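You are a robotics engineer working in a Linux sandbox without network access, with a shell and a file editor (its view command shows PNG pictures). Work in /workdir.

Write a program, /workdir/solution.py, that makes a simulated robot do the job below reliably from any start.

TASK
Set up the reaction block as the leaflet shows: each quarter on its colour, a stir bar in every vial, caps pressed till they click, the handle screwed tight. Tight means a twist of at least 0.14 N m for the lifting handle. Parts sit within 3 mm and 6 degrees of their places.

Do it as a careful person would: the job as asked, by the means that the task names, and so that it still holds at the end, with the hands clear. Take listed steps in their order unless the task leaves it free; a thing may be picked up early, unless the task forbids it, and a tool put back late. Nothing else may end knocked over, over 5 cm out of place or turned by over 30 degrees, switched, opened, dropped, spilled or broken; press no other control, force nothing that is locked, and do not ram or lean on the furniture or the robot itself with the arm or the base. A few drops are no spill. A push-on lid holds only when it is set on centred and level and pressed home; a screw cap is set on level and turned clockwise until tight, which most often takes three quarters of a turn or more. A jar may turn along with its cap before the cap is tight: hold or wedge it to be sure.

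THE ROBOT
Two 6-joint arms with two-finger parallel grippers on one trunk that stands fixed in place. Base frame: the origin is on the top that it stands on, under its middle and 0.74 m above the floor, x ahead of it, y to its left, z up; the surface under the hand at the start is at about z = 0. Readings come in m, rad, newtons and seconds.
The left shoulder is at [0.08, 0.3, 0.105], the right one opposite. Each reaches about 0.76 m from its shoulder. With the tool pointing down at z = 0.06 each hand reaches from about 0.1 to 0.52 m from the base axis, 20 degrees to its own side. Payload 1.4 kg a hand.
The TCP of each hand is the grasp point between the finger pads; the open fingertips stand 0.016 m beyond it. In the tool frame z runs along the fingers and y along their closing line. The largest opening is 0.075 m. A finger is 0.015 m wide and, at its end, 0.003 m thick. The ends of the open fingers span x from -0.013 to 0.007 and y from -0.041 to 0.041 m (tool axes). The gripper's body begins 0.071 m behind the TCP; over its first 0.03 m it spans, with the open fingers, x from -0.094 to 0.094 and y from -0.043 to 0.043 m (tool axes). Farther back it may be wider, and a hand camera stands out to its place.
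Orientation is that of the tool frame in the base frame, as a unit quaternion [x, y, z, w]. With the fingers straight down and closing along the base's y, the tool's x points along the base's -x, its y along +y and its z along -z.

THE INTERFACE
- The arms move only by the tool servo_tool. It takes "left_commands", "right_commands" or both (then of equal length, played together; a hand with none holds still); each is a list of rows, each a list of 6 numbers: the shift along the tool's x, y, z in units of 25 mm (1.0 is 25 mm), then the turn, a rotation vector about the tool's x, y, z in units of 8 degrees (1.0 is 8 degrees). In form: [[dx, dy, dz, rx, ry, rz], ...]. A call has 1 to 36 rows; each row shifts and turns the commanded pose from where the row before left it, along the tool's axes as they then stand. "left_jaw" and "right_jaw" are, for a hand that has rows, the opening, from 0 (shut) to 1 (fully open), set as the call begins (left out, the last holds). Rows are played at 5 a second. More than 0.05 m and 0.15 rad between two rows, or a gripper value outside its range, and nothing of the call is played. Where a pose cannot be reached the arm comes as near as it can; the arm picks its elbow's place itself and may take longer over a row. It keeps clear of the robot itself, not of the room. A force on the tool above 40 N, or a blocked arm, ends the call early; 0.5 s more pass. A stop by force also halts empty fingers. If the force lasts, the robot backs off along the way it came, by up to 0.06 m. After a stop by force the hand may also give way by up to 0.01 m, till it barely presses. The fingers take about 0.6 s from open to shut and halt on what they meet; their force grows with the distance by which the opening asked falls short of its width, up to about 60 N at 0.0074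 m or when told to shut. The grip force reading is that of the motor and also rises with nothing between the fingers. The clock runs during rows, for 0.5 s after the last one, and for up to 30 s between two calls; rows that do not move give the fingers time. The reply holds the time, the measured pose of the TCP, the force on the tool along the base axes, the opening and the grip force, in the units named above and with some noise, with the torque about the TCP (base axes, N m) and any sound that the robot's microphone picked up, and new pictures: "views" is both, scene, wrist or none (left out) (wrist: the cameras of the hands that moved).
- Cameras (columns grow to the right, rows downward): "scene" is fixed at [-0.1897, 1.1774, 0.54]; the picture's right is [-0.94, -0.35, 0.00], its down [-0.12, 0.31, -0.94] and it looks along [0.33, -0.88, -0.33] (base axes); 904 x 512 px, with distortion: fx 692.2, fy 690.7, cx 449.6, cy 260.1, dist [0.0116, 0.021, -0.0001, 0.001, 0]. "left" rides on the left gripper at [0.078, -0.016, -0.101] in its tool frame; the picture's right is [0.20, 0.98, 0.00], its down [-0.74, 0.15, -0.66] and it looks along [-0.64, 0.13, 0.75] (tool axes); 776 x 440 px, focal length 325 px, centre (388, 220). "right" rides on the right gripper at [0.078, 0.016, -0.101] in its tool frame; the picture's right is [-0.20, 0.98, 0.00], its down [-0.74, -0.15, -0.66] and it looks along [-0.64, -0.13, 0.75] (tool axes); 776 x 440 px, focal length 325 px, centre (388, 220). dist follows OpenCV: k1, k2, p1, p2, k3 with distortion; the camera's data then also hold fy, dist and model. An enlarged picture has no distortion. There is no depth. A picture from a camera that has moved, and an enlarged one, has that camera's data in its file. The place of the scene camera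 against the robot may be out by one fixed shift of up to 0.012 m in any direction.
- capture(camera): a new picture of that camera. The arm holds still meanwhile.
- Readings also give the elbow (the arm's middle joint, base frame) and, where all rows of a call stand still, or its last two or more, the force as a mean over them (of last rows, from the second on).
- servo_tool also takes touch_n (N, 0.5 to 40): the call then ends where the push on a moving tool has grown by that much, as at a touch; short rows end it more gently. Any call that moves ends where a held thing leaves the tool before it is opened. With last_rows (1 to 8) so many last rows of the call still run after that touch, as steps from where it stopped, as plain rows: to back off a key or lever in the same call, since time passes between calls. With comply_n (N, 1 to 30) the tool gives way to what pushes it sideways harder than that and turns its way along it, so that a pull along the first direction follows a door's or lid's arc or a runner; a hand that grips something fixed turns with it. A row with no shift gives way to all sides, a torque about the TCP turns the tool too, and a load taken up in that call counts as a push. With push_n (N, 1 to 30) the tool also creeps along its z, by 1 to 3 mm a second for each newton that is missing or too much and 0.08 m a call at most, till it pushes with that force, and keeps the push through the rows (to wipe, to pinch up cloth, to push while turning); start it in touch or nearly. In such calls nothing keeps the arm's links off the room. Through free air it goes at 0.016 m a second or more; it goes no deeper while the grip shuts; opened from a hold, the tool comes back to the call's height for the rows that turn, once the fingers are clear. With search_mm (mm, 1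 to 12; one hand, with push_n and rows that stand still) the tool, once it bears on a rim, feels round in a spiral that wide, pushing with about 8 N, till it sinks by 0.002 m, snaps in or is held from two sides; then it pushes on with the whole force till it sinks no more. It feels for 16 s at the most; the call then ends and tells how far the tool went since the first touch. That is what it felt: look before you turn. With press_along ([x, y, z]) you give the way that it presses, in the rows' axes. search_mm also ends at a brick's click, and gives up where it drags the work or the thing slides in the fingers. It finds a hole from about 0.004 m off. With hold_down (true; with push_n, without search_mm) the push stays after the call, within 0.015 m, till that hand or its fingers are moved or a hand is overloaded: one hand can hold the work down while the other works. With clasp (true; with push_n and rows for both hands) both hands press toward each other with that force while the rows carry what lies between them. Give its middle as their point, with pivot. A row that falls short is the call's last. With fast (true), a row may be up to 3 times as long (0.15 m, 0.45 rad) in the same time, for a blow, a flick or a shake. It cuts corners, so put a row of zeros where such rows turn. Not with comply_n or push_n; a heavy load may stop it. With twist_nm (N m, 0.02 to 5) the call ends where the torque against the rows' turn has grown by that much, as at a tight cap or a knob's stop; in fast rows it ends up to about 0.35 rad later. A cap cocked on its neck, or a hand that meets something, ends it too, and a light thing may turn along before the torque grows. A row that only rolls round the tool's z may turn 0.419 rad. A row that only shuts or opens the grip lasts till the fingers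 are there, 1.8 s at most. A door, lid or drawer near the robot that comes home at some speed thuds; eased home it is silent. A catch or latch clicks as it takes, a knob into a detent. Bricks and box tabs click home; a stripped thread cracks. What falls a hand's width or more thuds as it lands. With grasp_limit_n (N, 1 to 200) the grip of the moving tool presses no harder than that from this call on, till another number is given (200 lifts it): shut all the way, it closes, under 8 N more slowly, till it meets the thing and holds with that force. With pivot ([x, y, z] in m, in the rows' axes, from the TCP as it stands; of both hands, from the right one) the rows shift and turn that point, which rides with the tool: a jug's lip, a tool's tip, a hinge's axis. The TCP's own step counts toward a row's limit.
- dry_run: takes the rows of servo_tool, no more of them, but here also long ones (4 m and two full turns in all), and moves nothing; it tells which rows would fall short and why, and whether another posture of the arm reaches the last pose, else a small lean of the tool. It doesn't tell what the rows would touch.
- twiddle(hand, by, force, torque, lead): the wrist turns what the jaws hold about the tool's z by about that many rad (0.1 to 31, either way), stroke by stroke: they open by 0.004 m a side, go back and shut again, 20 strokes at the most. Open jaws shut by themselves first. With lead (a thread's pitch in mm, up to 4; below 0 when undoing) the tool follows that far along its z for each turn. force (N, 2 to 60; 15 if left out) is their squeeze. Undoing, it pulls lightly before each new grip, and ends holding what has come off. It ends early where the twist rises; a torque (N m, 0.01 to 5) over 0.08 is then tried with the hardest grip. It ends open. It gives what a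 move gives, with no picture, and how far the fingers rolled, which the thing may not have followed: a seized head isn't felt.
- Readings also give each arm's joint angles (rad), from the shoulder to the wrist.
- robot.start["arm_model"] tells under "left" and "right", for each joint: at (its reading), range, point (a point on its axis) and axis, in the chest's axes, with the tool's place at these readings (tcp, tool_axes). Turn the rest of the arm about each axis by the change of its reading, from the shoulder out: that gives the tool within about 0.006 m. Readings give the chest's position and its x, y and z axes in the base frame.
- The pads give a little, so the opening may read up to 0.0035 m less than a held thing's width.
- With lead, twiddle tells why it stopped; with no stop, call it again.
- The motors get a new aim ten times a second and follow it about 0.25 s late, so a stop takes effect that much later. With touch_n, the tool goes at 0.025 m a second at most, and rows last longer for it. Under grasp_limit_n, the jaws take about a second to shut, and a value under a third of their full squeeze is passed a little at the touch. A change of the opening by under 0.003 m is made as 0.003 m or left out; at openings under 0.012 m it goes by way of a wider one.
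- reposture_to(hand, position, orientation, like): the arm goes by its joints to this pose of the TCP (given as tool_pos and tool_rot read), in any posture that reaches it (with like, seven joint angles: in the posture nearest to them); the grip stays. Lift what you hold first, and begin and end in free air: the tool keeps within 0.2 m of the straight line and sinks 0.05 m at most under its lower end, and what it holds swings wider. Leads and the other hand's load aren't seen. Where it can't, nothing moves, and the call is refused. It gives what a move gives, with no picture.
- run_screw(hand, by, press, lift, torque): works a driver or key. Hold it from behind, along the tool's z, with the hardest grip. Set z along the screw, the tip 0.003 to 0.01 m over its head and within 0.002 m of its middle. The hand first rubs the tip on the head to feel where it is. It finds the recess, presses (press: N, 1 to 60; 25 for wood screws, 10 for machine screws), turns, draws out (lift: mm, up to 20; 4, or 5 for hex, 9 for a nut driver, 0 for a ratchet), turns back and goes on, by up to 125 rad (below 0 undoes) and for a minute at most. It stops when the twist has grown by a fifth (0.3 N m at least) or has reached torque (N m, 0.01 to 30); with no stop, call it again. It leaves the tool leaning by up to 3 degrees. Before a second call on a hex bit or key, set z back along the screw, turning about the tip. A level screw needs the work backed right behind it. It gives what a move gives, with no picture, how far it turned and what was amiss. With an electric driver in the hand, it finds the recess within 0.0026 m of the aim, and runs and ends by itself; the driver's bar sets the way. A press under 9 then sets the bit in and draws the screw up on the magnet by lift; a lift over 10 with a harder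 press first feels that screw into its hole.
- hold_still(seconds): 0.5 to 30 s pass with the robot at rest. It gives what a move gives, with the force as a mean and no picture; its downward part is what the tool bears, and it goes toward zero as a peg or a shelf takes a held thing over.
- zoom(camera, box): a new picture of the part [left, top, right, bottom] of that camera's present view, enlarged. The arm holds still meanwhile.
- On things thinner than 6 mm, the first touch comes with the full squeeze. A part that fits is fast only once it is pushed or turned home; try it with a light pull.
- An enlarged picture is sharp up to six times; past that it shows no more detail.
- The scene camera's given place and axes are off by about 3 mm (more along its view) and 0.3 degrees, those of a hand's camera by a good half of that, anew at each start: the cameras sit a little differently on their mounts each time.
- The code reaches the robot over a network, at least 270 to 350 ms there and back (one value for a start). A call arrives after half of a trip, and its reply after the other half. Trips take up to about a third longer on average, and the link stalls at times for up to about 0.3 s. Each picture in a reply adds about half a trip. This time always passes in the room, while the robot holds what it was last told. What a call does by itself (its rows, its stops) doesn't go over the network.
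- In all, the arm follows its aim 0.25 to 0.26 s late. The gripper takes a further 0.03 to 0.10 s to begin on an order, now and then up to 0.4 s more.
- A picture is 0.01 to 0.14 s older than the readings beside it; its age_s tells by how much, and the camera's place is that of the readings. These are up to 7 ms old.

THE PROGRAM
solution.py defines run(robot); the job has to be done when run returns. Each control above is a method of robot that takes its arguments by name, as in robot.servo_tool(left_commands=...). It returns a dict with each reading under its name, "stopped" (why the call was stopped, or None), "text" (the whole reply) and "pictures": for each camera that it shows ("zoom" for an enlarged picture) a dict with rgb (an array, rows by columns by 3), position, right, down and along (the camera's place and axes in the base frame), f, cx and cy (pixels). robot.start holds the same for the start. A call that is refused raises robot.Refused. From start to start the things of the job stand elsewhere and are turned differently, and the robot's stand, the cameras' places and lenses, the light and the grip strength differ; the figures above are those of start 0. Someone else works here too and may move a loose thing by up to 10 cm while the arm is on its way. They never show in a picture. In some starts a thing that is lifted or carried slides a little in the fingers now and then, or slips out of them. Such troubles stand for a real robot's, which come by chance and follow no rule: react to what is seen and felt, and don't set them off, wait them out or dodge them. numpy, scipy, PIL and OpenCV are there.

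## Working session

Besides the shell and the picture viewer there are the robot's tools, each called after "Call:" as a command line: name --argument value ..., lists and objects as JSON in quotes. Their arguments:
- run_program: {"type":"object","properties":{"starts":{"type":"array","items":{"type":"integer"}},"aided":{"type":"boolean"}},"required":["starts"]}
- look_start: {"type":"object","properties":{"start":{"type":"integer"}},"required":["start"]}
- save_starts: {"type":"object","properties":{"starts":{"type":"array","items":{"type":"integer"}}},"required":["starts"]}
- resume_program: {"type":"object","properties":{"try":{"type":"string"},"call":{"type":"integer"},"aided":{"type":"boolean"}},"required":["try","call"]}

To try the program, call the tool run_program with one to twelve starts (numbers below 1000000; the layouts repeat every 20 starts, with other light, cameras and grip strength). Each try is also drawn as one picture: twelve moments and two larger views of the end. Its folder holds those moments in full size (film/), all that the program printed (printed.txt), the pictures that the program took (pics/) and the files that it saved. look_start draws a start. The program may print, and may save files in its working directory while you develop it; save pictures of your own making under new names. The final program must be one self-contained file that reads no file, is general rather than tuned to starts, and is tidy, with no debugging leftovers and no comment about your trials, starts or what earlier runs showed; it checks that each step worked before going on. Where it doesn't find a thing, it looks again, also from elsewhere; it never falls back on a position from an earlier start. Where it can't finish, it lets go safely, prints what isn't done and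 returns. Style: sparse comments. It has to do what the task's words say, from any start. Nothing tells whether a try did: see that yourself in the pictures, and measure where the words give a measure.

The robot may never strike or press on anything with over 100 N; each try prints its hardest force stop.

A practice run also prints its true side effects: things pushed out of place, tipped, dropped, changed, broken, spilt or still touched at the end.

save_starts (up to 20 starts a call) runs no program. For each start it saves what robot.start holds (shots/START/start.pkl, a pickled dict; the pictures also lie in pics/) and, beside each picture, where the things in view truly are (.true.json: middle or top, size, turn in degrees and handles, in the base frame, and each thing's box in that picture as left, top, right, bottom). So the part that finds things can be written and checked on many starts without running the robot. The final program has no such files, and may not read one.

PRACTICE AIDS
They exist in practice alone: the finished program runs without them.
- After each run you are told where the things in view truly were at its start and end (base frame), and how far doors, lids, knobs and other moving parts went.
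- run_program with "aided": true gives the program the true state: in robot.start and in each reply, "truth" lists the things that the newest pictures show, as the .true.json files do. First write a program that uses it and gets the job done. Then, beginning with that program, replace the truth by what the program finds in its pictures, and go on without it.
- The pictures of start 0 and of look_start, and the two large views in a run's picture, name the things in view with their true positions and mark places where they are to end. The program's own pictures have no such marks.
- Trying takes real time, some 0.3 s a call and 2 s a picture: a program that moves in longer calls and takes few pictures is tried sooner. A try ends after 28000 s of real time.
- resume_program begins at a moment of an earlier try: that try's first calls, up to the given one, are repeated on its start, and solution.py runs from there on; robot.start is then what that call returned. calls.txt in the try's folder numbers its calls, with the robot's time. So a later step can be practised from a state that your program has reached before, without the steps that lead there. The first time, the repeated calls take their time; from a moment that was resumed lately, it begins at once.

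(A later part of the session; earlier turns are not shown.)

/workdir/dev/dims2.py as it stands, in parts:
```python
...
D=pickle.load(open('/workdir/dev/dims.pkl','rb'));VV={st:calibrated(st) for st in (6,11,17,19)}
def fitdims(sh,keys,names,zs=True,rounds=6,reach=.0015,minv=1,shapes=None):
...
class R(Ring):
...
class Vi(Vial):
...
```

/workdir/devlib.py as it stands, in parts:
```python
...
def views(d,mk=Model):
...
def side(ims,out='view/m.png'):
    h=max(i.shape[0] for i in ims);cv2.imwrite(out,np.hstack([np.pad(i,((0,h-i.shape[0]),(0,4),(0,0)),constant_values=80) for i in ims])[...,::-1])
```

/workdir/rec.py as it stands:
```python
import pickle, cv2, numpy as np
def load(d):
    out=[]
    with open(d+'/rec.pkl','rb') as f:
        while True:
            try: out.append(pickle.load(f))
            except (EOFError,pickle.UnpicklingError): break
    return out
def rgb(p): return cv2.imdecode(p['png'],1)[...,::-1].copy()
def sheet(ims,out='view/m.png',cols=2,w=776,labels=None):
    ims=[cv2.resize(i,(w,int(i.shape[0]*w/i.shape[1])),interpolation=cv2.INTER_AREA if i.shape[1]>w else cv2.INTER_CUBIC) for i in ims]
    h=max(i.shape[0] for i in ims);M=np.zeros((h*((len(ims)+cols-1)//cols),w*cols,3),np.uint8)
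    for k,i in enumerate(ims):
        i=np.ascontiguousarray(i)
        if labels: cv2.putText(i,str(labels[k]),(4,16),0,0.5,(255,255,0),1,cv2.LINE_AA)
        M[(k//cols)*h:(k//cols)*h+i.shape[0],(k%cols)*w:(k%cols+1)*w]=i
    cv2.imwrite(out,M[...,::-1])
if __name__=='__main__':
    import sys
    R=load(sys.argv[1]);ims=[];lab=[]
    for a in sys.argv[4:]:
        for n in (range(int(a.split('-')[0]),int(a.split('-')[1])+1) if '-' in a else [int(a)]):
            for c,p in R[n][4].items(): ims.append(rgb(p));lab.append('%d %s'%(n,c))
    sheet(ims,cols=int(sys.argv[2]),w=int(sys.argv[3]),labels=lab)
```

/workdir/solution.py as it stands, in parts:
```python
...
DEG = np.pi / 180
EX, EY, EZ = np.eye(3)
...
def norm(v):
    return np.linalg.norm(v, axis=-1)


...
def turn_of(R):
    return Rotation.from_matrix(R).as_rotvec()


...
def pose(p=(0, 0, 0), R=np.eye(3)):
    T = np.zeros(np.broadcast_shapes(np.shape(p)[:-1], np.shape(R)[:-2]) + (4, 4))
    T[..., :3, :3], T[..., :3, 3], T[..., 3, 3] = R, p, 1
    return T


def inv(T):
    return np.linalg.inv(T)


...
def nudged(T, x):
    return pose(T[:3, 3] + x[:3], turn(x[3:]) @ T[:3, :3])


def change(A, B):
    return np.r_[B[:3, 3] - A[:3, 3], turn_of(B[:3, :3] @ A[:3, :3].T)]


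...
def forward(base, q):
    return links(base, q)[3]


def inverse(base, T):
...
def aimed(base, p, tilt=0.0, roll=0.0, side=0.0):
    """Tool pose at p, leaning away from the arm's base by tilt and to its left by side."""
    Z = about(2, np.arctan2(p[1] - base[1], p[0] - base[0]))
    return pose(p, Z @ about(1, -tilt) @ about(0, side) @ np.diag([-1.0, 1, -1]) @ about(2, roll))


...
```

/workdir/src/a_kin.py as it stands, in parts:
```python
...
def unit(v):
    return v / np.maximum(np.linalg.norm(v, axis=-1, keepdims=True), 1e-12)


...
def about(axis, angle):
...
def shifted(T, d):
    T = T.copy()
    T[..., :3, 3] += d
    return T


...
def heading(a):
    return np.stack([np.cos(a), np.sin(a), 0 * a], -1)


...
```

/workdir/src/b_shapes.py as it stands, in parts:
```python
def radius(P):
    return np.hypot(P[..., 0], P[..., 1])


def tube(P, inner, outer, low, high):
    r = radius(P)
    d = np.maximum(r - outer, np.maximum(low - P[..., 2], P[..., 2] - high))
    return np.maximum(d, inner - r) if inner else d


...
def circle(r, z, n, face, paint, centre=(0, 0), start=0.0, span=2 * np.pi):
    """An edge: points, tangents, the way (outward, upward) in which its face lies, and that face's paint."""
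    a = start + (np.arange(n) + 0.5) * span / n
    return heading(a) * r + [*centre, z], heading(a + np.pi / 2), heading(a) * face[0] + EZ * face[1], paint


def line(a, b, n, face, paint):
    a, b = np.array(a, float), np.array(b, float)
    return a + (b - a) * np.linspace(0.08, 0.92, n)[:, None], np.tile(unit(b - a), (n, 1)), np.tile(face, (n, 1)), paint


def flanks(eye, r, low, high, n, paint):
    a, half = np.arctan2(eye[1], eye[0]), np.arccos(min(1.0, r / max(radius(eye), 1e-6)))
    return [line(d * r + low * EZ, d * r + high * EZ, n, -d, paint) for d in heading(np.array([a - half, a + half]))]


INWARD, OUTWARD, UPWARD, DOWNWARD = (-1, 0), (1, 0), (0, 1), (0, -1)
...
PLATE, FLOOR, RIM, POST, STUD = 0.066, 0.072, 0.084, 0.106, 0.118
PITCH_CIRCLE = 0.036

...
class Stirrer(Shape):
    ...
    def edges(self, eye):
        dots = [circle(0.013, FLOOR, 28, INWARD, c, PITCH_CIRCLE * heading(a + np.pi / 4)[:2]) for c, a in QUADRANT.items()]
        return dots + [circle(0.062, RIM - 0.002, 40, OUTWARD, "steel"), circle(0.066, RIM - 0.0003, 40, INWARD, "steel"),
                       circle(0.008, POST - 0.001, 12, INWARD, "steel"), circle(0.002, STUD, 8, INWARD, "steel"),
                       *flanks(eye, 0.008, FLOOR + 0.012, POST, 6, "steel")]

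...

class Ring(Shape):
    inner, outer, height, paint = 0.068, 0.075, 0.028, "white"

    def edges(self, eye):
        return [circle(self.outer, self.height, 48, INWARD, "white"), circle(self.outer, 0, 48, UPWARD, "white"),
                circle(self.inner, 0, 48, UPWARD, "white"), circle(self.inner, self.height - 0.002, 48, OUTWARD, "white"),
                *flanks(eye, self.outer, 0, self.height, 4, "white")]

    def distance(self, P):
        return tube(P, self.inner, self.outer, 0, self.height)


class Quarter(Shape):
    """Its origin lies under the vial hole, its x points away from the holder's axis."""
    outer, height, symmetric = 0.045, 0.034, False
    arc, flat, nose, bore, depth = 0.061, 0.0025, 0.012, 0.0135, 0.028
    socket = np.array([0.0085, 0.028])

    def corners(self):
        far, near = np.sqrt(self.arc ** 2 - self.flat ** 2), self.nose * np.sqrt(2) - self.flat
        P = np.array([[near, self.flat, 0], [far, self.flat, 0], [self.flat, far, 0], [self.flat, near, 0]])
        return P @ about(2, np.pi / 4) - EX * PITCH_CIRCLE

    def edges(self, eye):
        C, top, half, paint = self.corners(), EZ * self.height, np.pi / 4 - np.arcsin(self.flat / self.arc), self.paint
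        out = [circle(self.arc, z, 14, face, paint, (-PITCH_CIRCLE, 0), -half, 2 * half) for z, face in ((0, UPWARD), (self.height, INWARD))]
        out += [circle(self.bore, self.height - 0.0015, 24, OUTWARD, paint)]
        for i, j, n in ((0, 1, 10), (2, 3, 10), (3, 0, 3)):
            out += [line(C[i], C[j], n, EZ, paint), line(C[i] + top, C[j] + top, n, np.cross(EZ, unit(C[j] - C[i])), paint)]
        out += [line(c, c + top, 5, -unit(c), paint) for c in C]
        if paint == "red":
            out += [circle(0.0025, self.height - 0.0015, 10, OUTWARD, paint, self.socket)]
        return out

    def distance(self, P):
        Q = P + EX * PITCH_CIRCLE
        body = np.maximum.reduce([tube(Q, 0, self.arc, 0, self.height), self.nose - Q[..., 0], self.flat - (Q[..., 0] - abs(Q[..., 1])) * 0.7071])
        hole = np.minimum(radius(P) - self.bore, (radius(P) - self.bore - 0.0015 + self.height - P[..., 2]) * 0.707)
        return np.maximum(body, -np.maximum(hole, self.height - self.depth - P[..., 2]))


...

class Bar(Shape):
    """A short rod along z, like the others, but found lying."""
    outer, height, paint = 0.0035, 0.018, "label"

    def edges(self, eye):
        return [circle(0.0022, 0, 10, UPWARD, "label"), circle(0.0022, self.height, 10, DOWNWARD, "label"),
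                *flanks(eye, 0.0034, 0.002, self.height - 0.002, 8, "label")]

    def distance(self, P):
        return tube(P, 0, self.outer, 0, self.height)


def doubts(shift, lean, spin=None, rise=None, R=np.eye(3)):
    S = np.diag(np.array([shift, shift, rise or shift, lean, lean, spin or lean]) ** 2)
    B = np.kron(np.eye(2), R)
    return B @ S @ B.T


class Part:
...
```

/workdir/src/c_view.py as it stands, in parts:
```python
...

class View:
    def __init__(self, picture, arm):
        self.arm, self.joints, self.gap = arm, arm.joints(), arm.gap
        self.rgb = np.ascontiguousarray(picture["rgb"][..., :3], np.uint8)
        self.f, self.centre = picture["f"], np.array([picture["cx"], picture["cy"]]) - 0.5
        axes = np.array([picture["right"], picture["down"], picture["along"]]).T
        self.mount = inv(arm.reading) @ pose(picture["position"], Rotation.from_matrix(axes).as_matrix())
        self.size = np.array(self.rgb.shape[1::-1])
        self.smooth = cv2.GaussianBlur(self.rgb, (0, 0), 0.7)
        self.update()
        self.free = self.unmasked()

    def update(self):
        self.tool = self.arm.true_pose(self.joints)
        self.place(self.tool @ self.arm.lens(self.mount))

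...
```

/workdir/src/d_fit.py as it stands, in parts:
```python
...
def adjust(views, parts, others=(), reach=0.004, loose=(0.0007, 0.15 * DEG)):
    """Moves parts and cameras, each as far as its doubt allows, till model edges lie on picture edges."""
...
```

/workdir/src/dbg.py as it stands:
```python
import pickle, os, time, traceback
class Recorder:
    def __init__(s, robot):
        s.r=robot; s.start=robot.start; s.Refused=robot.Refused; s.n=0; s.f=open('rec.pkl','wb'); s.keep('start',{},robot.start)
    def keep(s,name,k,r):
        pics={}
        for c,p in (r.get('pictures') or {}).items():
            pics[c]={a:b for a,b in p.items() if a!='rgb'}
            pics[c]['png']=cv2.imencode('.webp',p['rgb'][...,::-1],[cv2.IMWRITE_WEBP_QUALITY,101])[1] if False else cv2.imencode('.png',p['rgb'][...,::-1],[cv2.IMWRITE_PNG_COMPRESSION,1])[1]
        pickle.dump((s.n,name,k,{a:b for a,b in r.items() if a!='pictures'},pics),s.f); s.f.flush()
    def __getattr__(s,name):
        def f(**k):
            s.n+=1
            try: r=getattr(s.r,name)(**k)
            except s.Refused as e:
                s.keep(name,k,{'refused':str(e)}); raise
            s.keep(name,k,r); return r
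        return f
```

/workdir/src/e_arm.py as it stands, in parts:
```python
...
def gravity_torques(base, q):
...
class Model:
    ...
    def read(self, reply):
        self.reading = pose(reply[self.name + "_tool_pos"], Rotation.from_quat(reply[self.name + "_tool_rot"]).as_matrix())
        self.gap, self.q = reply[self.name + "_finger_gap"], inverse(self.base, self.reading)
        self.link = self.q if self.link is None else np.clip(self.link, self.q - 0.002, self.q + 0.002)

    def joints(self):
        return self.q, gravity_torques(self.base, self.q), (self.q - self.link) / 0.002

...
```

View /workdir/view/m.png

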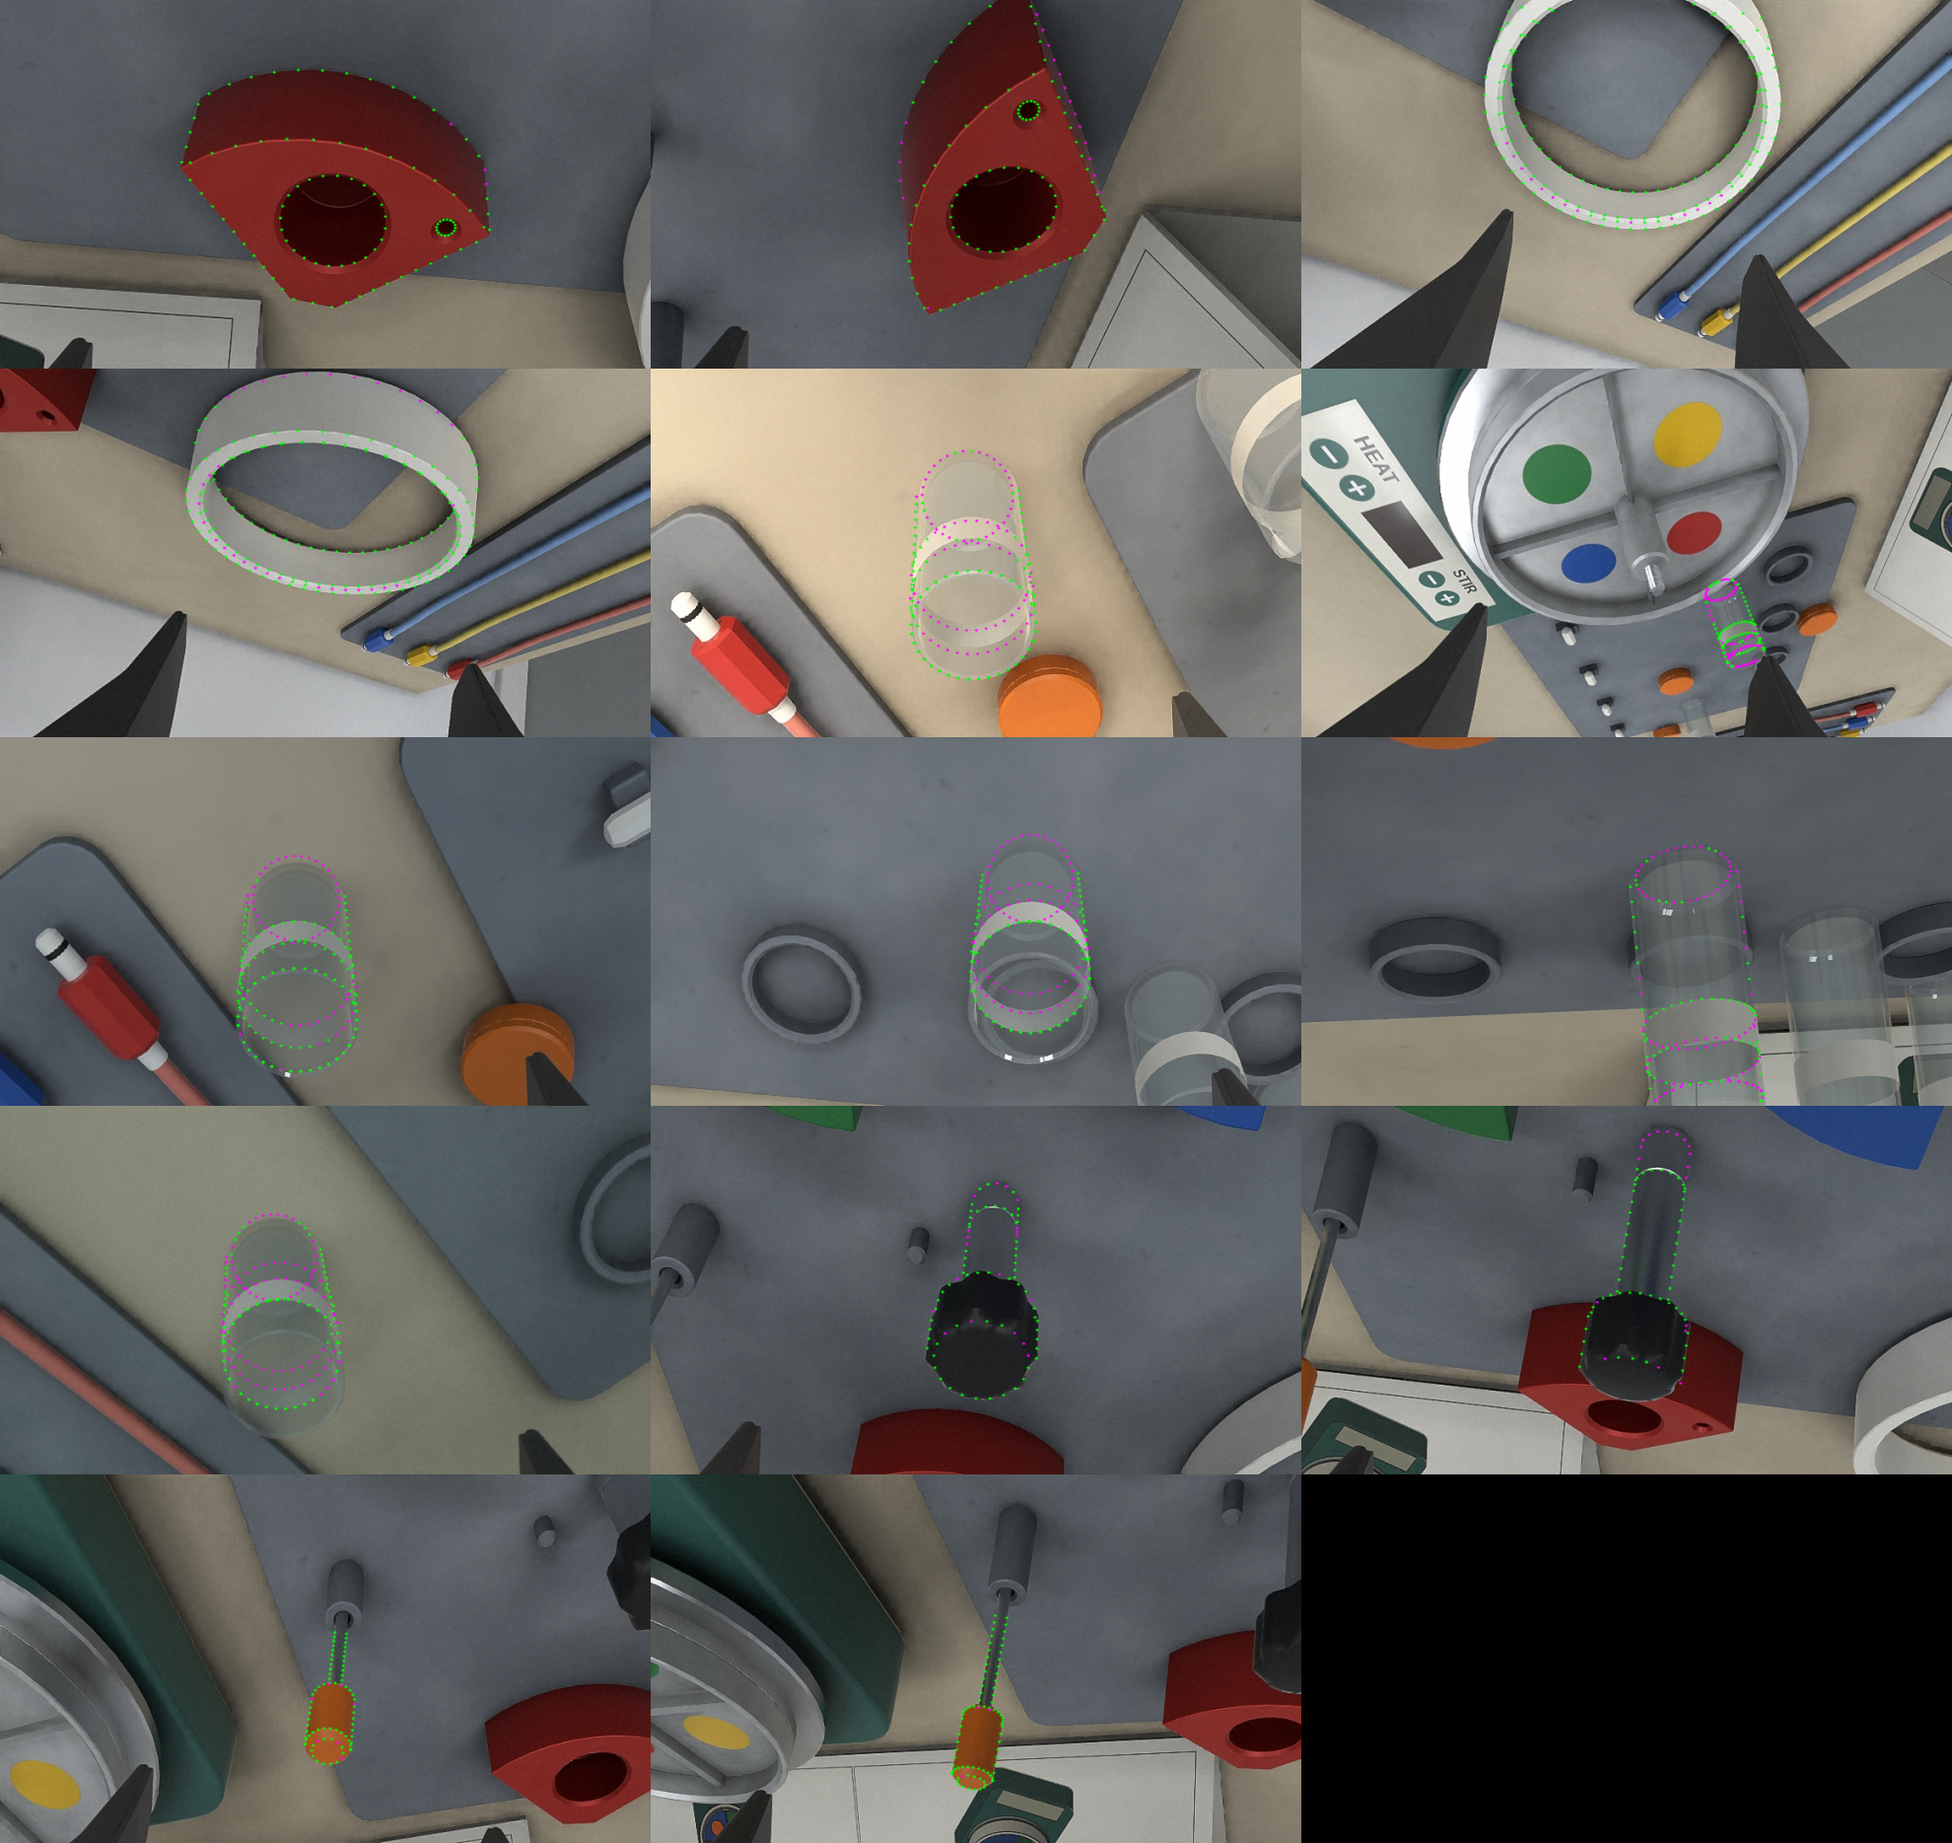

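```bash
cd /workdir && cat > dev/dims3.py <<'E'
from dims2 import *
ims=[]
R.inner=R.ib=.0668;R.hh=.0262;R.ch=.0018
I=fitdims(R(),['insulating'],['inner','hh','ch','ib'],rounds=2)
it=[(v,p.T) for st,p,vs in I for v in vs];ims.append(rz(it,(.063,.079),(-.005,.032),k=5,n=96))
for l0 in np.arange(.032,.0421,.001):
    Vi.l0=l0;Vi.l1=l0+.0095;Vi.lr=.0133;Vi.b=.003;sc=[];it=[]
    for st,T,cams,m,_ in D['glass']:
        vs=[VV[st][0][n] for n,c in cams if n<36 or n==37]
        if not vs: continue
        for v in vs: v.update()
        d=unit(T[:3,3]+EZ*.041-vs[0].eye);T=shifted(T,EZ*(.036-l0))
        p=Part(Vi(),T,doubts(.005,.01));adjust(vs,[p],reach=.001);sc.append((p.match,p.T[2,3]*1e3));it+=[(v,p.T) for v in vs]
    print('%.1f'%(l0*1e3),np.array(sc).T.ravel())
    if abs(l0-.036)<1e-5: ims.append(rz(it,(.008,.018),(-.005,.035),k=5,n=48));ims.append(rz(it,(.008,.018),(.03,.07),k=5,n=48))
side(ims)
E
time python3 dev/dims3.py
```

```text
R {'inner': '66.62+-0.03', 'hh': '26.55+-0.07', 'ch': '1.78+-0.03', 'ib': '67.11+-0.06'}
    ['6 m0.85 dz-0.9', '11 m0.89 dz0.8', '17 m0.89 dz-1.3', '19 m0.89 dz1.1']
32.0 [ 0.42  0.46  0.42  0.37 11.09 13.67 15.97  9.55]
33.0 [ 0.43  0.48  0.4   0.37 10.3  12.44 16.65  8.69]
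34.0 [ 0.46  0.54  0.42  0.37  9.12 11.87 15.45  7.07]
35.0 [ 0.52  0.57  0.36  0.38  8.58 10.38 14.58  4.98]
36.0 [ 0.56  0.61  0.37  0.38  7.03  9.4  14.31  4.33]
37.0 [ 0.62  0.64  0.36  0.39  5.82  8.4  13.98  5.38]
38.0 [ 0.71  0.74  0.28  0.39  4.    6.31 12.97  3.04]
39.0 [ 0.69  0.74  0.31  0.39  4.25  6.33 11.18  3.18]
40.0 [0.68 0.72 0.31 0.49 5.01 6.6  9.45 2.5 ]
41.0 [ 0.7   0.69  0.37  0.44  5.33  5.84 10.33  0.25]
42.0 [ 0.6   0.63  0.36  0.44  2.36  4.5   9.84 -0.28]
real	0m11.807s
user	0m11.095s
sys	0m0.901s
```

View /workdir/view/m.png

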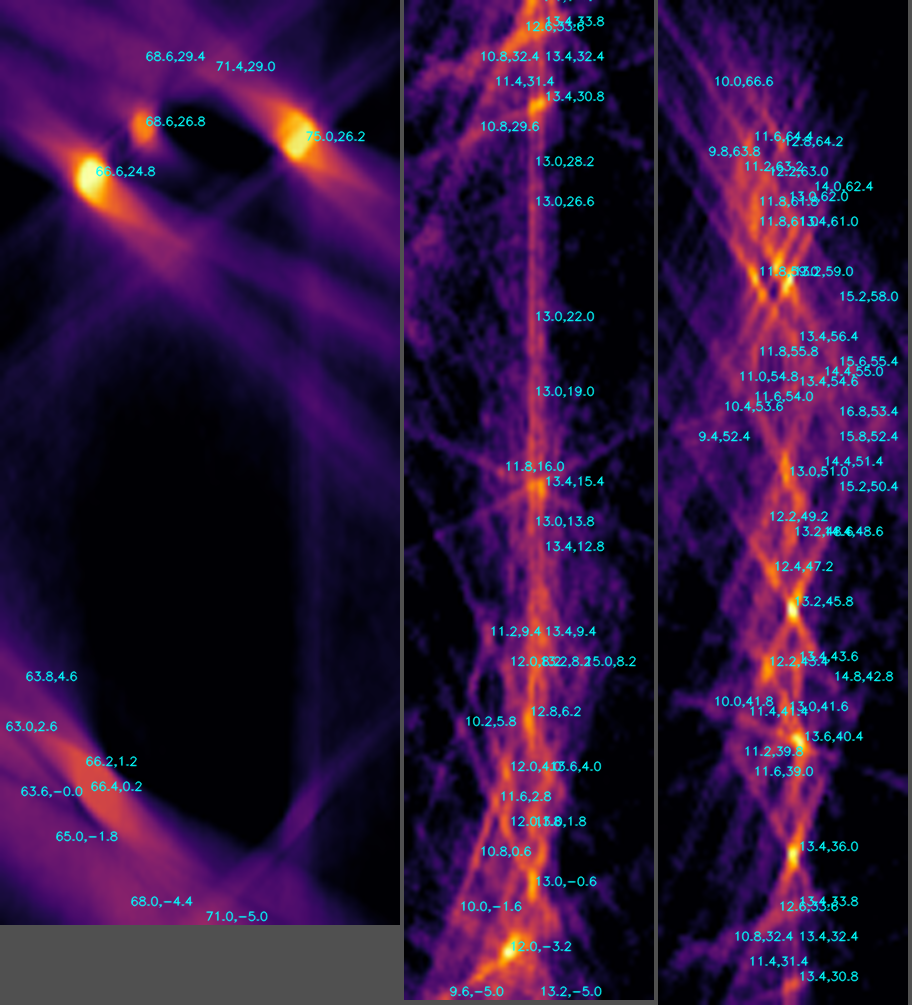

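```bash
cd /workdir && python3 - <<'E'
s=open('src/b_shapes.py').read()
s=s[:s.index('class Ring(')]+'''class Ring(Shape):
    inner, outer, height, paint = 0.0666, 0.075, 0.028, "white"

    def edges(self, eye):
        return [circle(self.outer, 0.0275, 48, INWARD, "white"), circle(self.outer, 0.001, 48, UPWARD, "white"),
                circle(self.inner, 0.026, 48, OUTWARD, "white"), circle(self.inner, 0.0017, 48, UPWARD, "white"),
                *flanks(eye, self.outer, 0, self.height, 4, "white")]

    def distance(self, P):
        return np.maximum(tube(P, self.inner, self.outer, 0, self.height), (P[..., 2] - 0.026 + self.inner - radius(P)) * 0.707)


class Quarter(Shape):
    """Its origin lies under the vial hole, its x points away from the holder's axis."""
    outer, height, symmetric = 0.044, 0.034, False
    arc, flat, nose, bore, depth = 0.0609, 0.0019, 0.0095, 0.01425, 0.028
    socket = np.array([0.0061, -0.0298])

    def corners(self):
        far, near = np.sqrt(self.arc ** 2 - self.flat ** 2), self.nose * np.sqrt(2) - self.flat
        P = np.array([[near, self.flat, 0], [far, self.flat, 0], [self.flat, far, 0], [self.flat, near, 0]])
        return P @ about(2, np.pi / 4) - EX * PITCH_CIRCLE

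    def edges(self, eye):
        C, top, half, paint = self.corners() + EZ * 0.0003, EZ * 0.0333, np.pi / 4 - np.arcsin(self.flat / self.arc), self.paint
        out = [circle(self.arc, z, 14, face, paint, (-PITCH_CIRCLE, 0), -half, 2 * half) for z, face in ((0.0003, UPWARD), (0.0336, INWARD))]
        out += [circle(self.bore, 0.0325, 24, OUTWARD, paint)]
        for i, j, n in ((0, 1, 10), (2, 3, 10), (3, 0, 3)):
            out += [line(C[i], C[j], n, EZ, paint), line(C[i] + top, C[j] + top, n, np.cross(EZ, unit(C[j] - C[i])), paint)]
        out += [line(c, c + top, 5, -unit(c), paint) for c in C]
        if paint == "red":
            out += [circle(0.0025, 0.0325, 10, OUTWARD, paint, self.socket)]
        return out

    def distance(self, P):
        Q = P + EX * PITCH_CIRCLE
        body = np.maximum.reduce([tube(Q, 0, self.arc, 0, 0.0336), self.nose - Q[..., 0], self.flat - (Q[..., 0] - abs(Q[..., 1])) * 0.7071])
        r = np.minimum(radius(P) - self.bore, radius(P[..., :2] - self.socket) - 0.0025 if self.paint == "red" else 1)
        hole = np.minimum(r, (r + 0.0325 - P[..., 2]) * 0.707)
        return np.maximum(body, -np.maximum(hole, self.height - self.depth - P[..., 2]))


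class Handle(Shape):
    outer, height, shaft, neck, paint = 0.014, 0.074, 0.007, 0.055, "black"

    def edges(self, eye):
        return [circle(0.0118, 0.073, 20, INWARD, "black"), circle(0.013, self.neck, 24, UPWARD, "black"),
                circle(self.shaft, 0, 20, UPWARD, "steel"), circle(self.shaft, 0.0126, 20, UPWARD, "steel"),
                *flanks(eye, 0.0135, self.neck, self.height, 5, "black"), *flanks(eye, self.shaft, 0, self.neck, 14, "steel")]

    def distance(self, P):
        return np.minimum(tube(P, 0, self.shaft, 0, self.height), tube(P, 0, 0.0132, self.neck, 0.073))


class Probe(Shape):
    outer, height, rod, neck, paint = 0.0065, 0.1, 0.002, 0.0768, "orange"

    def edges(self, eye):
        return [circle(self.outer, 0.098, 16, INWARD, "orange"), circle(self.outer, self.neck, 16, UPWARD, "orange"),
                *flanks(eye, self.outer, self.neck, self.height, 8, "orange"), *flanks(eye, self.rod, 0, self.neck, 18, "steel")]

    def distance(self, P):
        return np.minimum(tube(P, 0, self.rod, 0, self.height), tube(P, 0, self.outer, self.neck, 0.098))


class Vial(Shape):
    outer, height, label, opaque, paint = 0.013, 0.062, (0.039, 0.049), False, "label"

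    def edges(self, eye):
        return [circle(0.0133, self.label[0], 28, UPWARD, "label"), circle(0.0133, self.label[1], 28, DOWNWARD, "label"),
                circle(self.outer, self.height, 20, INWARD, "steel"), circle(0.012, 0, 20, INWARD, "steel"),
                *flanks(eye, 0.0133, *self.label, 4, "label"), *flanks(eye, self.outer, 0, self.height, 12, "steel")]

    def distance(self, P):
        return tube(P, 0, self.outer, 0, self.height)


class Cap(Shape):
    outer, height, paint = 0.0169, 0.012, "orange"

    def edges(self, eye):
        return [circle(self.outer, 0.0108, 28, INWARD, "orange"), circle(self.outer, 0.0003, 28, UPWARD, "orange"),
                *flanks(eye, self.outer, 0, self.height, 3, "orange")]

    def distance(self, P):
        return np.maximum(tube(P, 0, self.outer, 0, self.height), (radius(P) - self.outer + P[..., 2] - 0.0108) * 0.707)


'''+s[s.index('class Bar('):]
s=s.replace("PITCH_CIRCLE = 0.036","PITCH_CIRCLE = 0.037").replace("c, PITCH_CIRCLE * heading(a + np.pi / 4)","c, 0.036 * heading(a + np.pi / 4)")
open('src/b_shapes.py','w').write(s)
E
cat > /tmp/z.py <<'E'
import sys;sys.path.insert(0,'/workdir')
from devlib import *
R=load('runs/006_start17')
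n,name,k,r,p=R[43]
print({a:b for a,b in r.items() if a not in('truth',)})
print({a:b for a,b in p['left'].items() if a!='png'});print({a:b for a,b in R[44][4]['zoom'].items() if a!='png'}, R[44][3].keys())
V,T=views('runs/006_start17');W,_=views('runs/006_start19');U,_=views('runs/006_start6');X,_=views('runs/006_start11')
sheet([V[39].rgb,W[31].rgb,U[31].rgb,U[33].rgb,X[29].rgb,V[47].rgb[120:330,330:700]],cols=2)
E
python3 /tmp/z.py
```

```text
{'stopped': None, 'text': "clock: 89.2\nleft_tool_pos: [0.2894, 0.029, 0.1887]\nleft_tool_rot: [0.416, 0.899, -0.057, 0.123]\nleft_force: [-2.9, 3.5, -2.4]\nleft_wrist_torque: [0.02, 0.06, -0.04]\nleft_finger_gap: 0.0752\nleft_grasp_force: 0.0\nleft_joint angles: [0.867, 0.274, 0.0, 1.244, 1.353, 1.571, 0.002]\nleft_elbow: [0.1192, 0.2301, 0.3589]\nright_tool_pos: [0.2701, -0.2361, 0.1994]\nright_tool_rot: [-0.144, 0.984, 0.015, 0.102]\nright_force: [0.1, -1.4, -3.0]\nright_wrist_torque: [0.01, -0.05, 0.01]\nright_finger_gap: 0.0752\nright_grasp_force: 0.0\nright_joint angles: [0.295, -0.175, 0.0, 1.669, 1.442, 1.573, 0.007]\nright_elbow: [0.035, -0.3081, 0.3649]\nleft joints allow a turn about the tool's z of: [2.094, -2.094]\nchest position: [0.0, -0.0001, 0.105]\nchest axes: [[1.0, 0.0, 0.0], [0.0, 1.0, 0.0], [0.0, 0.0, 1.0]]", 'clock': 89.2, 'left_tool_pos': [0.2894, 0.029, 0.1887], 'left_tool_rot': [0.416, 0.899, -0.057, 0.123], 'left_force': [-2.9, 3.5, -2.4], 'left_wrist_torque': [0.02, 0.06, -0.04], 'left_finger_gap': 0.0752, 'left_grasp_force': 0.0, 'left_joint angles': [0.867, 0.274, 0.0, 1.244, 1.353, 1.571, 0.002], 'left_elbow': [0.1192, 0.2301, 0.3589], 'right_tool_pos': [0.2701, -0.2361, 0.1994], 'right_tool_rot': [-0.144, 0.984, 0.015, 0.102], 'right_force': [0.1, -1.4, -3.0], 'right_wrist_torque': [0.01, -0.05,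 0.01], 'right_finger_gap': 0.0752, 'right_grasp_force': 0.0, 'right_joint angles': [0.295, -0.175, 0.0, 1.669, 1.442, 1.573, 0.007], 'right_elbow': [0.035, -0.3081, 0.3649], "left joints allow a turn about the tool's z of": [2.094, -2.094], 'chest position': [0.0, -0.0001, 0.105], 'chest axes': [[1.0, 0.0, 0.0], [0.0, 1.0, 0.0], [0.0, 0.0, 1.0]]}
{'position': array([0.21, 0.1 , 0.26]), 'right': array([ 0.62,  0.78, -0.06]), 'down': array([ 0.46, -0.31,  0.83]), 'along': array([ 0.63, -0.54, -0.55]), 'f': 325.4, 'cx': 388.0, 'cy': 220.0, 'age_s': 0.026}
{'position': array([0.21, 0.1 , 0.26]), 'right': array([ 0.62,  0.78, -0.06]), 'down': array([ 0.46, -0.31,  0.83]), 'along': array([ 0.63, -0.54, -0.55]), 'f': 598.5, 'cx': 378.8, 'cy': 404.5, 'age_s': 0.021} dict_keys(['stopped', 'text', '1.84 times; it has an f, cx and cy of its own', 'truth'])
```

View /workdir/view/m.png

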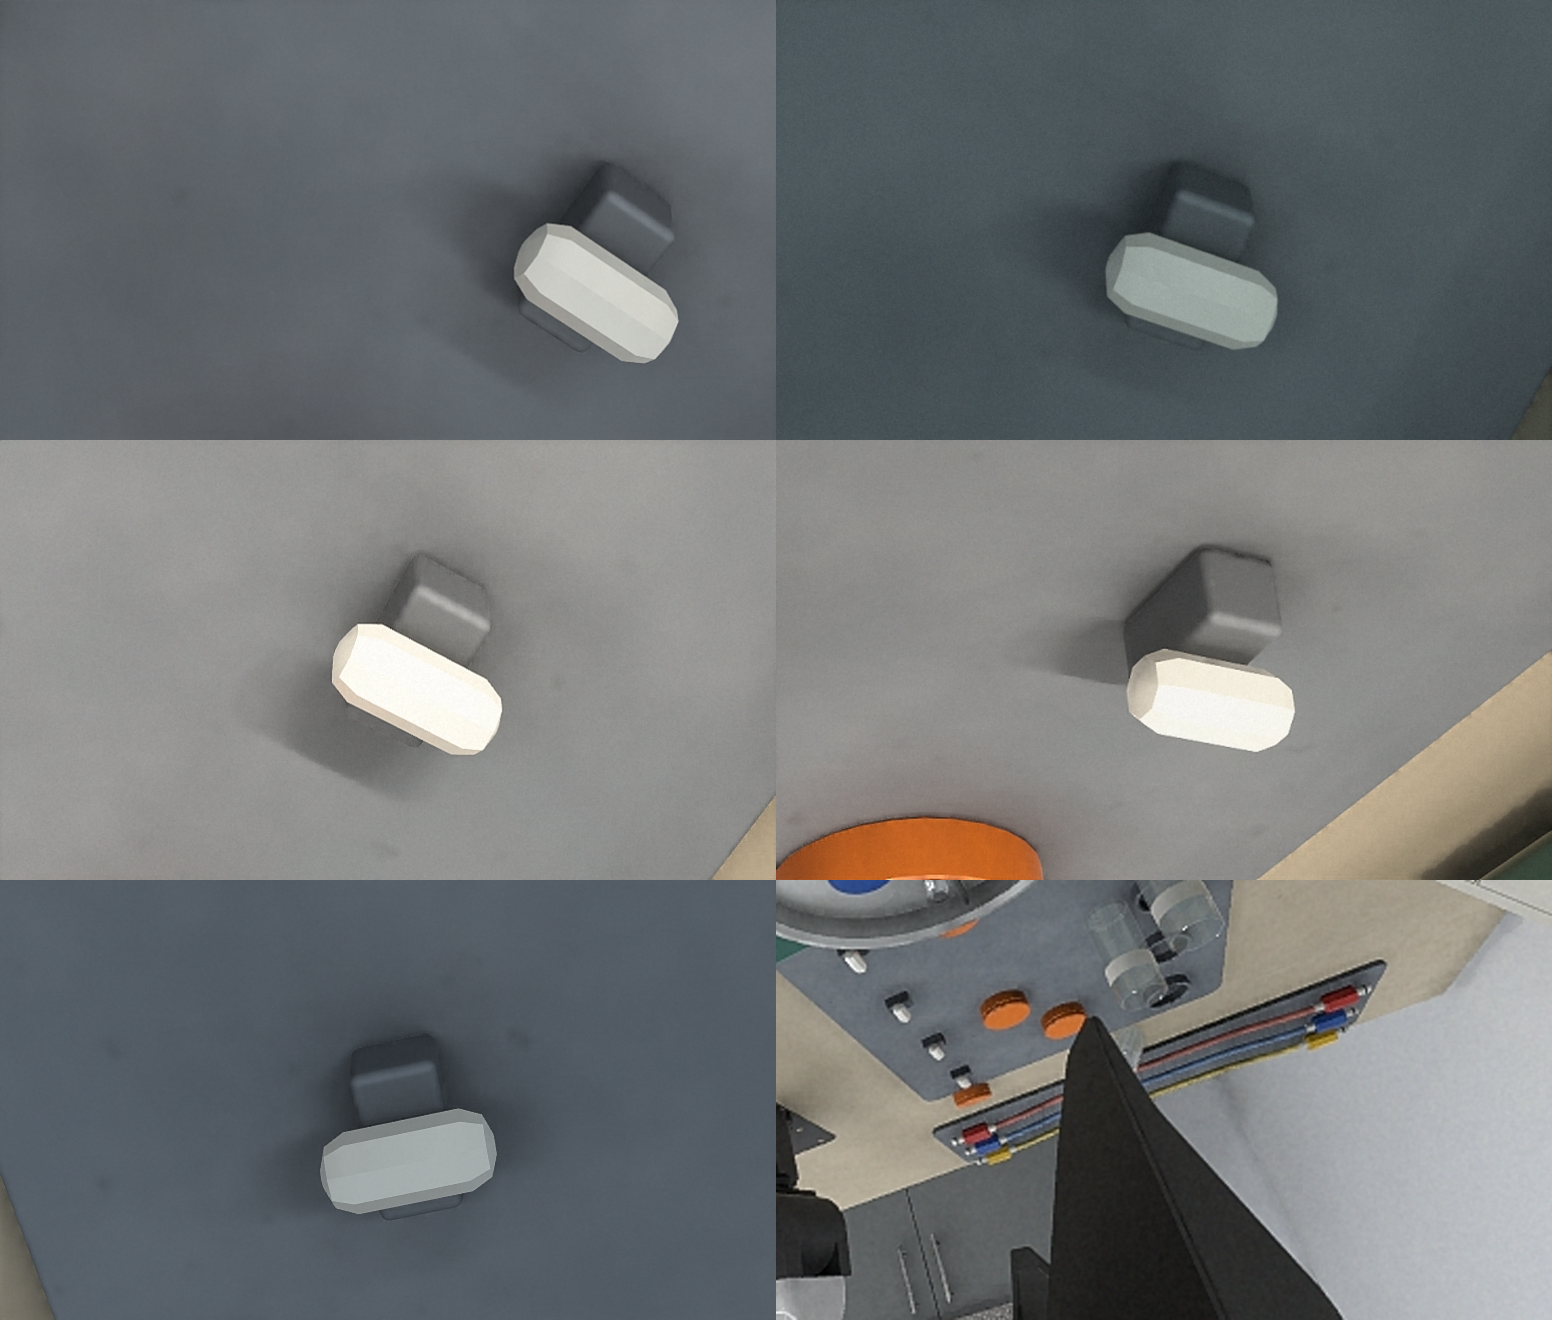

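```bash
cd /workdir && cat >> src/e_arm.py <<'E'


FRICTION = np.array([5.5, 8, 9, 6.5, 6, 6.5]) * 1e-3
STIFFNESS = np.array([80.0, 80, 80, 20, 20, 20])


def jacobian(base, q):
    tool = forward(base, q)
    return np.array([change(tool, T) for T in forward(base, q + 1e-5 * np.eye(6))]).T / 1e-5


class Arm(Model):
    """Moves along paths of true joint angles, allowing for the joints' friction."""

    def __init__(self, cell, name):
        super().__init__(name)
        self.cell, self.held, self.jaw = cell, None, 0.075
        self.read(cell.robot.start)
        self.mount = inv(self.reading) @ camera_pose(cell.robot.start["pictures"][name])
        self.command, self.sag, self.drift = self.q.copy(), np.zeros(6), np.zeros(6)

    def read(self, reply):
        super().read(reply)
        self.wrench = np.r_[reply[self.name + "_force"], reply[self.name + "_wrist_torque"]]

    def offset(self, q):
        return self.params[:6] + self.params[6:12] * gravity_torques(self.base, q) + self.drift

    @property
    def angles(self):
        q, torque, play = self.joints()
        return q + self.offset(q) - self.params[12:18] * play

    @property
    def tool(self):
        return forward(self.base, self.angles)

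    def play(self, commands, jaw=None, **options):
        steps = forward(self.base, np.vstack([self.command, commands]))
        rows = [[*map(float, np.r_[D[:3, 3] / 0.025, turn_of(D[:3, :3]) / (8 * DEG)])] for D in inv(steps[:-1]) @ steps[1:]]
        if jaw is not None:
            self.jaw, options[self.name + "_jaw"] = jaw, float(np.clip(jaw / 0.075, 0, 1))
        reply = self.cell.call("servo_tool", **{self.name + "_commands": rows}, **options)
        self.command = commands[-1]
        return reply

    def follow(self, path, step=0.035, still=0, **options):
        path = np.vstack([self.angles, path])
        tools = forward(self.base, path)
        turns = Rotation.from_matrix(inv(tools[:-1])[:, :3, :3] @ tools[1:, :3, :3]).magnitude()
        time = np.r_[0, np.cumsum(np.maximum.reduce([norm(np.diff(tools[:, :3, 3], axis=0)), turns * 0.32, abs(np.diff(path, axis=0)).max(1) * 0.3]) + 1e-9)]
        ticks = np.linspace(0, time[-1], int(time[-1] / step) + 2)
        path = np.array([np.interp(ticks, time, column) for column in path.T]).T
        commands, command, rest, sense = [], self.command, path[0], np.zeros(6)
        for q in path[1:]:
            moves = abs(q - rest) > 0.0006
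            sense, rest = np.where(moves, np.sign(q - rest), sense), np.where(moves, q, rest)
            command = np.where(moves, q - self.offset(q - self.params[:6]) + self.sag + sense * (FRICTION + self.params[12:18]), command)
            commands.append(command)
        before = self.q
        reply = self.play(np.array(commands + commands[-1:] * still), **options)
        self.sense = sense
        return reply
E
python3 - <<'E'
s=open('/workdir/src/c_view.py').read()
s=s.replace('''        axes = np.array([picture["right"], picture["down"], picture["along"]]).T
        self.mount = inv(arm.reading) @ pose(picture["position"], Rotation.from_matrix(axes).as_matrix())
''','''        self.mount = inv(arm.reading) @ camera_pose(picture)
''').replace('''class View:''','''def camera_pose(picture):
    axes = np.array([picture["right"], picture["down"], picture["along"]]).T
    return pose(picture["position"], Rotation.from_matrix(axes).as_matrix())


class View:''')
open('/workdir/src/c_view.py','w').write(s)
E
cat > build.sh <<'E'
#!/bin/bash
# build.sh EXTRA... : concatenates src/[a-z]_*.py and the extras into solution.py
cd /workdir; cat src/[a-z]_*.py "$@" > solution.py; python3 -m py_compile solution.py && wc -l solution.py
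E
chmod +x build.sh
cat > dev/x_settle.py <<'E'
class Cell0:
    def __init__(s,robot):
        s.robot=robot;s.arms=[];s.arms=[Arm(s,'left'),Arm(s,'right')]
    def call(s,name,**k):
        r=getattr(s.robot,name)(**k)
        if 'left_tool_pos' in r:
            for a in s.arms: a.read(r)
        return r
def run(robot):
    robot=Recorder(robot);c=Cell0(robot);LOG=[];rng=np.random.default_rng(0)
    def pol(a,r,az,z): return a.base+[r*np.cos(az),r*np.sin(az),z]
    def go(a,T,tag,n=1,**k):
        q=inverse(a.base,T);q0=a.q
        if n>1:
            T0=a.tool;d=change(T0,T);path=inverse(a.base,np.array([nudged(T0,d*i/n) for i in range(1,n+1)]))
        else: path=q
        r=a.follow(path,**k)
        LOG.append(dict(tag=tag,arm=a.name,q0=q0,q=a.q,cmd=a.command,goal=q,true=a.angles,err=change(T,a.tool),w=a.wrench,sense=a.sense,r={k:v for k,v in r.items() if k!='pictures'}))
        pickle.dump(LOG,open('log.pkl','wb'))
    for a,sg in zip(c.arms,(1,-1)):
        go(a,aimed(a.base,pol(a,.3,0,.17),10*DEG),'up')
        for r,t,roll in ((.25,15,0),(.36,25,50),(.48,45,-20)):
            T0=aimed(a.base,pol(a,r,sg*.3,.17),t*DEG,roll*DEG);go(a,T0,'far')
            for i in range(5):
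                T=shifted(T0,rng.normal(size=3)*.003)
                go(a,T,'near',step=.01);go(a,T,'again',step=.01);go(a,T,'again2',step=.01,still=3)
            for i in range(2):
                for dz in (.01,.02,.03): go(a,shifted(T0,-EZ*dz),'down',n=3,step=.006)
                go(a,T0,'back',n=4);go(a,T0,'again')
E
./build.sh src/dbg.py dev/x_settle.py
```

```text
703 solution.py
```

Call:
run_program --starts '[3,10]' --aided true

```text
start 3: the program ran to its end; ended at 205 s after 158 calls; force stops 0; side effects: none; picture: runs/007_start3/film.png
truly, at the start (base frame, m): round stirrer middle [0.267, 0.069, 0.059], turned -91.0 degrees; insulating ring middle [0.38, 0.422, 0.02], turned -23.0 degrees; red quarter block middle [0.4, 0.25, 0.023], turned -90.0 degrees; glass vial middle [0.144, -0.072, 0.013], turned 95.0 degrees; short stir bar middle [0.236, -0.079, 0.018], turned -91.0 degrees; yellow quarter block middle [0.235, 0.43, 0.023], turned -90.0 degrees; glass vial middle [0.281, -0.324, 0.037], turned 167.0 degrees; short stir bar middle [0.234, -0.149, 0.018], turned -91.0 degrees; green quarter block middle [0.24, 0.24, 0.023], turned -90.0 degrees; glass vial middle [0.429, -0.375, 0.013], turned 1.0 degrees; blue quarter block middle [0.235, 0.335, 0.023], turned -90.0 degrees; glass vial middle [0.307, -0.138, 0.037], turned 18.0 degrees; short stir bar middle [0.231, -0.289, 0.018], turned -91.0 degrees; temperature probe middle [0.314, 0.209, 0.056], turned -90.0 degrees; vial cap middle [0.347, -0.073, 0.012], turned 50.0 degrees; vial cap middle [0.267, -0.275, 0.012], turned 78.0 degrees
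truly, at the end (base frame, m): round stirrer middle [0.267, 0.069, 0.059], turned -91.0 degrees; insulating ring middle [0.38, 0.422, 0.02], turned -23.0 degrees; red quarter block middle [0.4, 0.25, 0.023], turned -90.0 degrees; glass vial middle [0.144, -0.072, 0.013], turned 95.0 degrees; short stir bar middle [0.236, -0.079, 0.018], turned -91.0 degrees; yellow quarter block middle [0.235, 0.43, 0.023], turned -90.0 degrees; glass vial middle [0.281, -0.324, 0.037], turned 167.0 degrees; short stir bar middle [0.234, -0.149, 0.018], turned -91.0 degrees; green quarter block middle [0.24, 0.24, 0.023], turned -90.0 degrees; glass vial middle [0.429, -0.375, 0.013], turned 1.0 degrees; blue quarter block middle [0.235, 0.335, 0.023], turned -90.0 degrees; glass vial middle [0.307, -0.138, 0.037], turned 18.0 degrees; short stir bar middle [0.231, -0.289, 0.018], turned -91.0 degrees; temperature probe middle [0.314, 0.209, 0.056], turned -90.0 degrees; vial cap middle [0.347, -0.073, 0.012], turned 50.0 degrees; vial cap middle [0.267, -0.275, 0.012], turned 78.0 degrees

start 10: the program ran to its end; ended at 210 s after 158 calls; force stops 0; side effects: none; picture: runs/007_start10/film.png
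truly, at the start (base frame, m): round stirrer middle [0.316, 0.174, 0.059], turned -88.0 degrees; insulating ring middle [0.422, 0.523, 0.02], turned 77.0 degrees; red quarter block middle [0.45, 0.35, 0.023], turned -90.0 degrees; glass vial middle [0.549, -0.11, 0.013], turned 93.0 degrees; short stir bar middle [0.285, 0.015, 0.018], turned -90.0 degrees; yellow quarter block middle [0.251, 0.556, 0.023], turned 35.0 degrees; glass vial middle [0.41, -0.272, 0.031], turned 76.0 degrees; short stir bar middle [0.285, -0.055, 0.018], turned -90.0 degrees; green quarter block middle [0.29, 0.34, 0.023], turned -90.0 degrees; blue quarter block middle [0.285, 0.435, 0.023], turned -90.0 degrees; glass vial middle [0.477, -0.014, 0.037], turned 31.0 degrees; temperature probe middle [0.364, 0.309, 0.056], turned -90.0 degrees; vial cap middle [0.33, 0.045, 0.012], turned 98.0 degrees; vial cap middle [0.341, -0.043, 0.012], turned 6.0 degrees; vial cap middle [0.411, -0.138, 0.012], turned 178.0 degrees; vial cap middle [0.292, -0.277, 0.006], turned -84.0 degrees
truly, at the end (base frame, m): round stirrer middle [0.316, 0.174, 0.059], turned -88.0 degrees; insulating ring middle [0.422, 0.523, 0.02], turned 77.0 degrees; red quarter block middle [0.45, 0.35, 0.023], turned -90.0 degrees; short stir bar middle [0.285, 0.015, 0.018], turned -90.0 degrees; yellow quarter block middle [0.251, 0.556, 0.023], turned 35.0 degrees; glass vial middle [0.41, -0.272, 0.031], turned 76.0 degrees; short stir bar middle [0.285, -0.055, 0.018], turned -90.0 degrees; green quarter block middle [0.29, 0.34, 0.023], turned -90.0 degrees; short stir bar middle [0.285, -0.125, 0.018], turned -90.0 degrees; blue quarter block middle [0.285, 0.435, 0.023], turned -90.0 degrees; glass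 vial middle [0.477, -0.014, 0.037], turned 31.0 degrees; temperature probe middle [0.364, 0.309, 0.056], turned -90.0 degrees; vial cap middle [0.33, 0.045, 0.012], turned 98.0 degrees; vial cap middle [0.341, -0.043, 0.012], turned 6.0 degrees; vial cap middle [0.292, -0.277, 0.006], turned -84.0 degrees; lifting handle middle [0.365, 0.38, 0.043], turned -90.0 degrees
```

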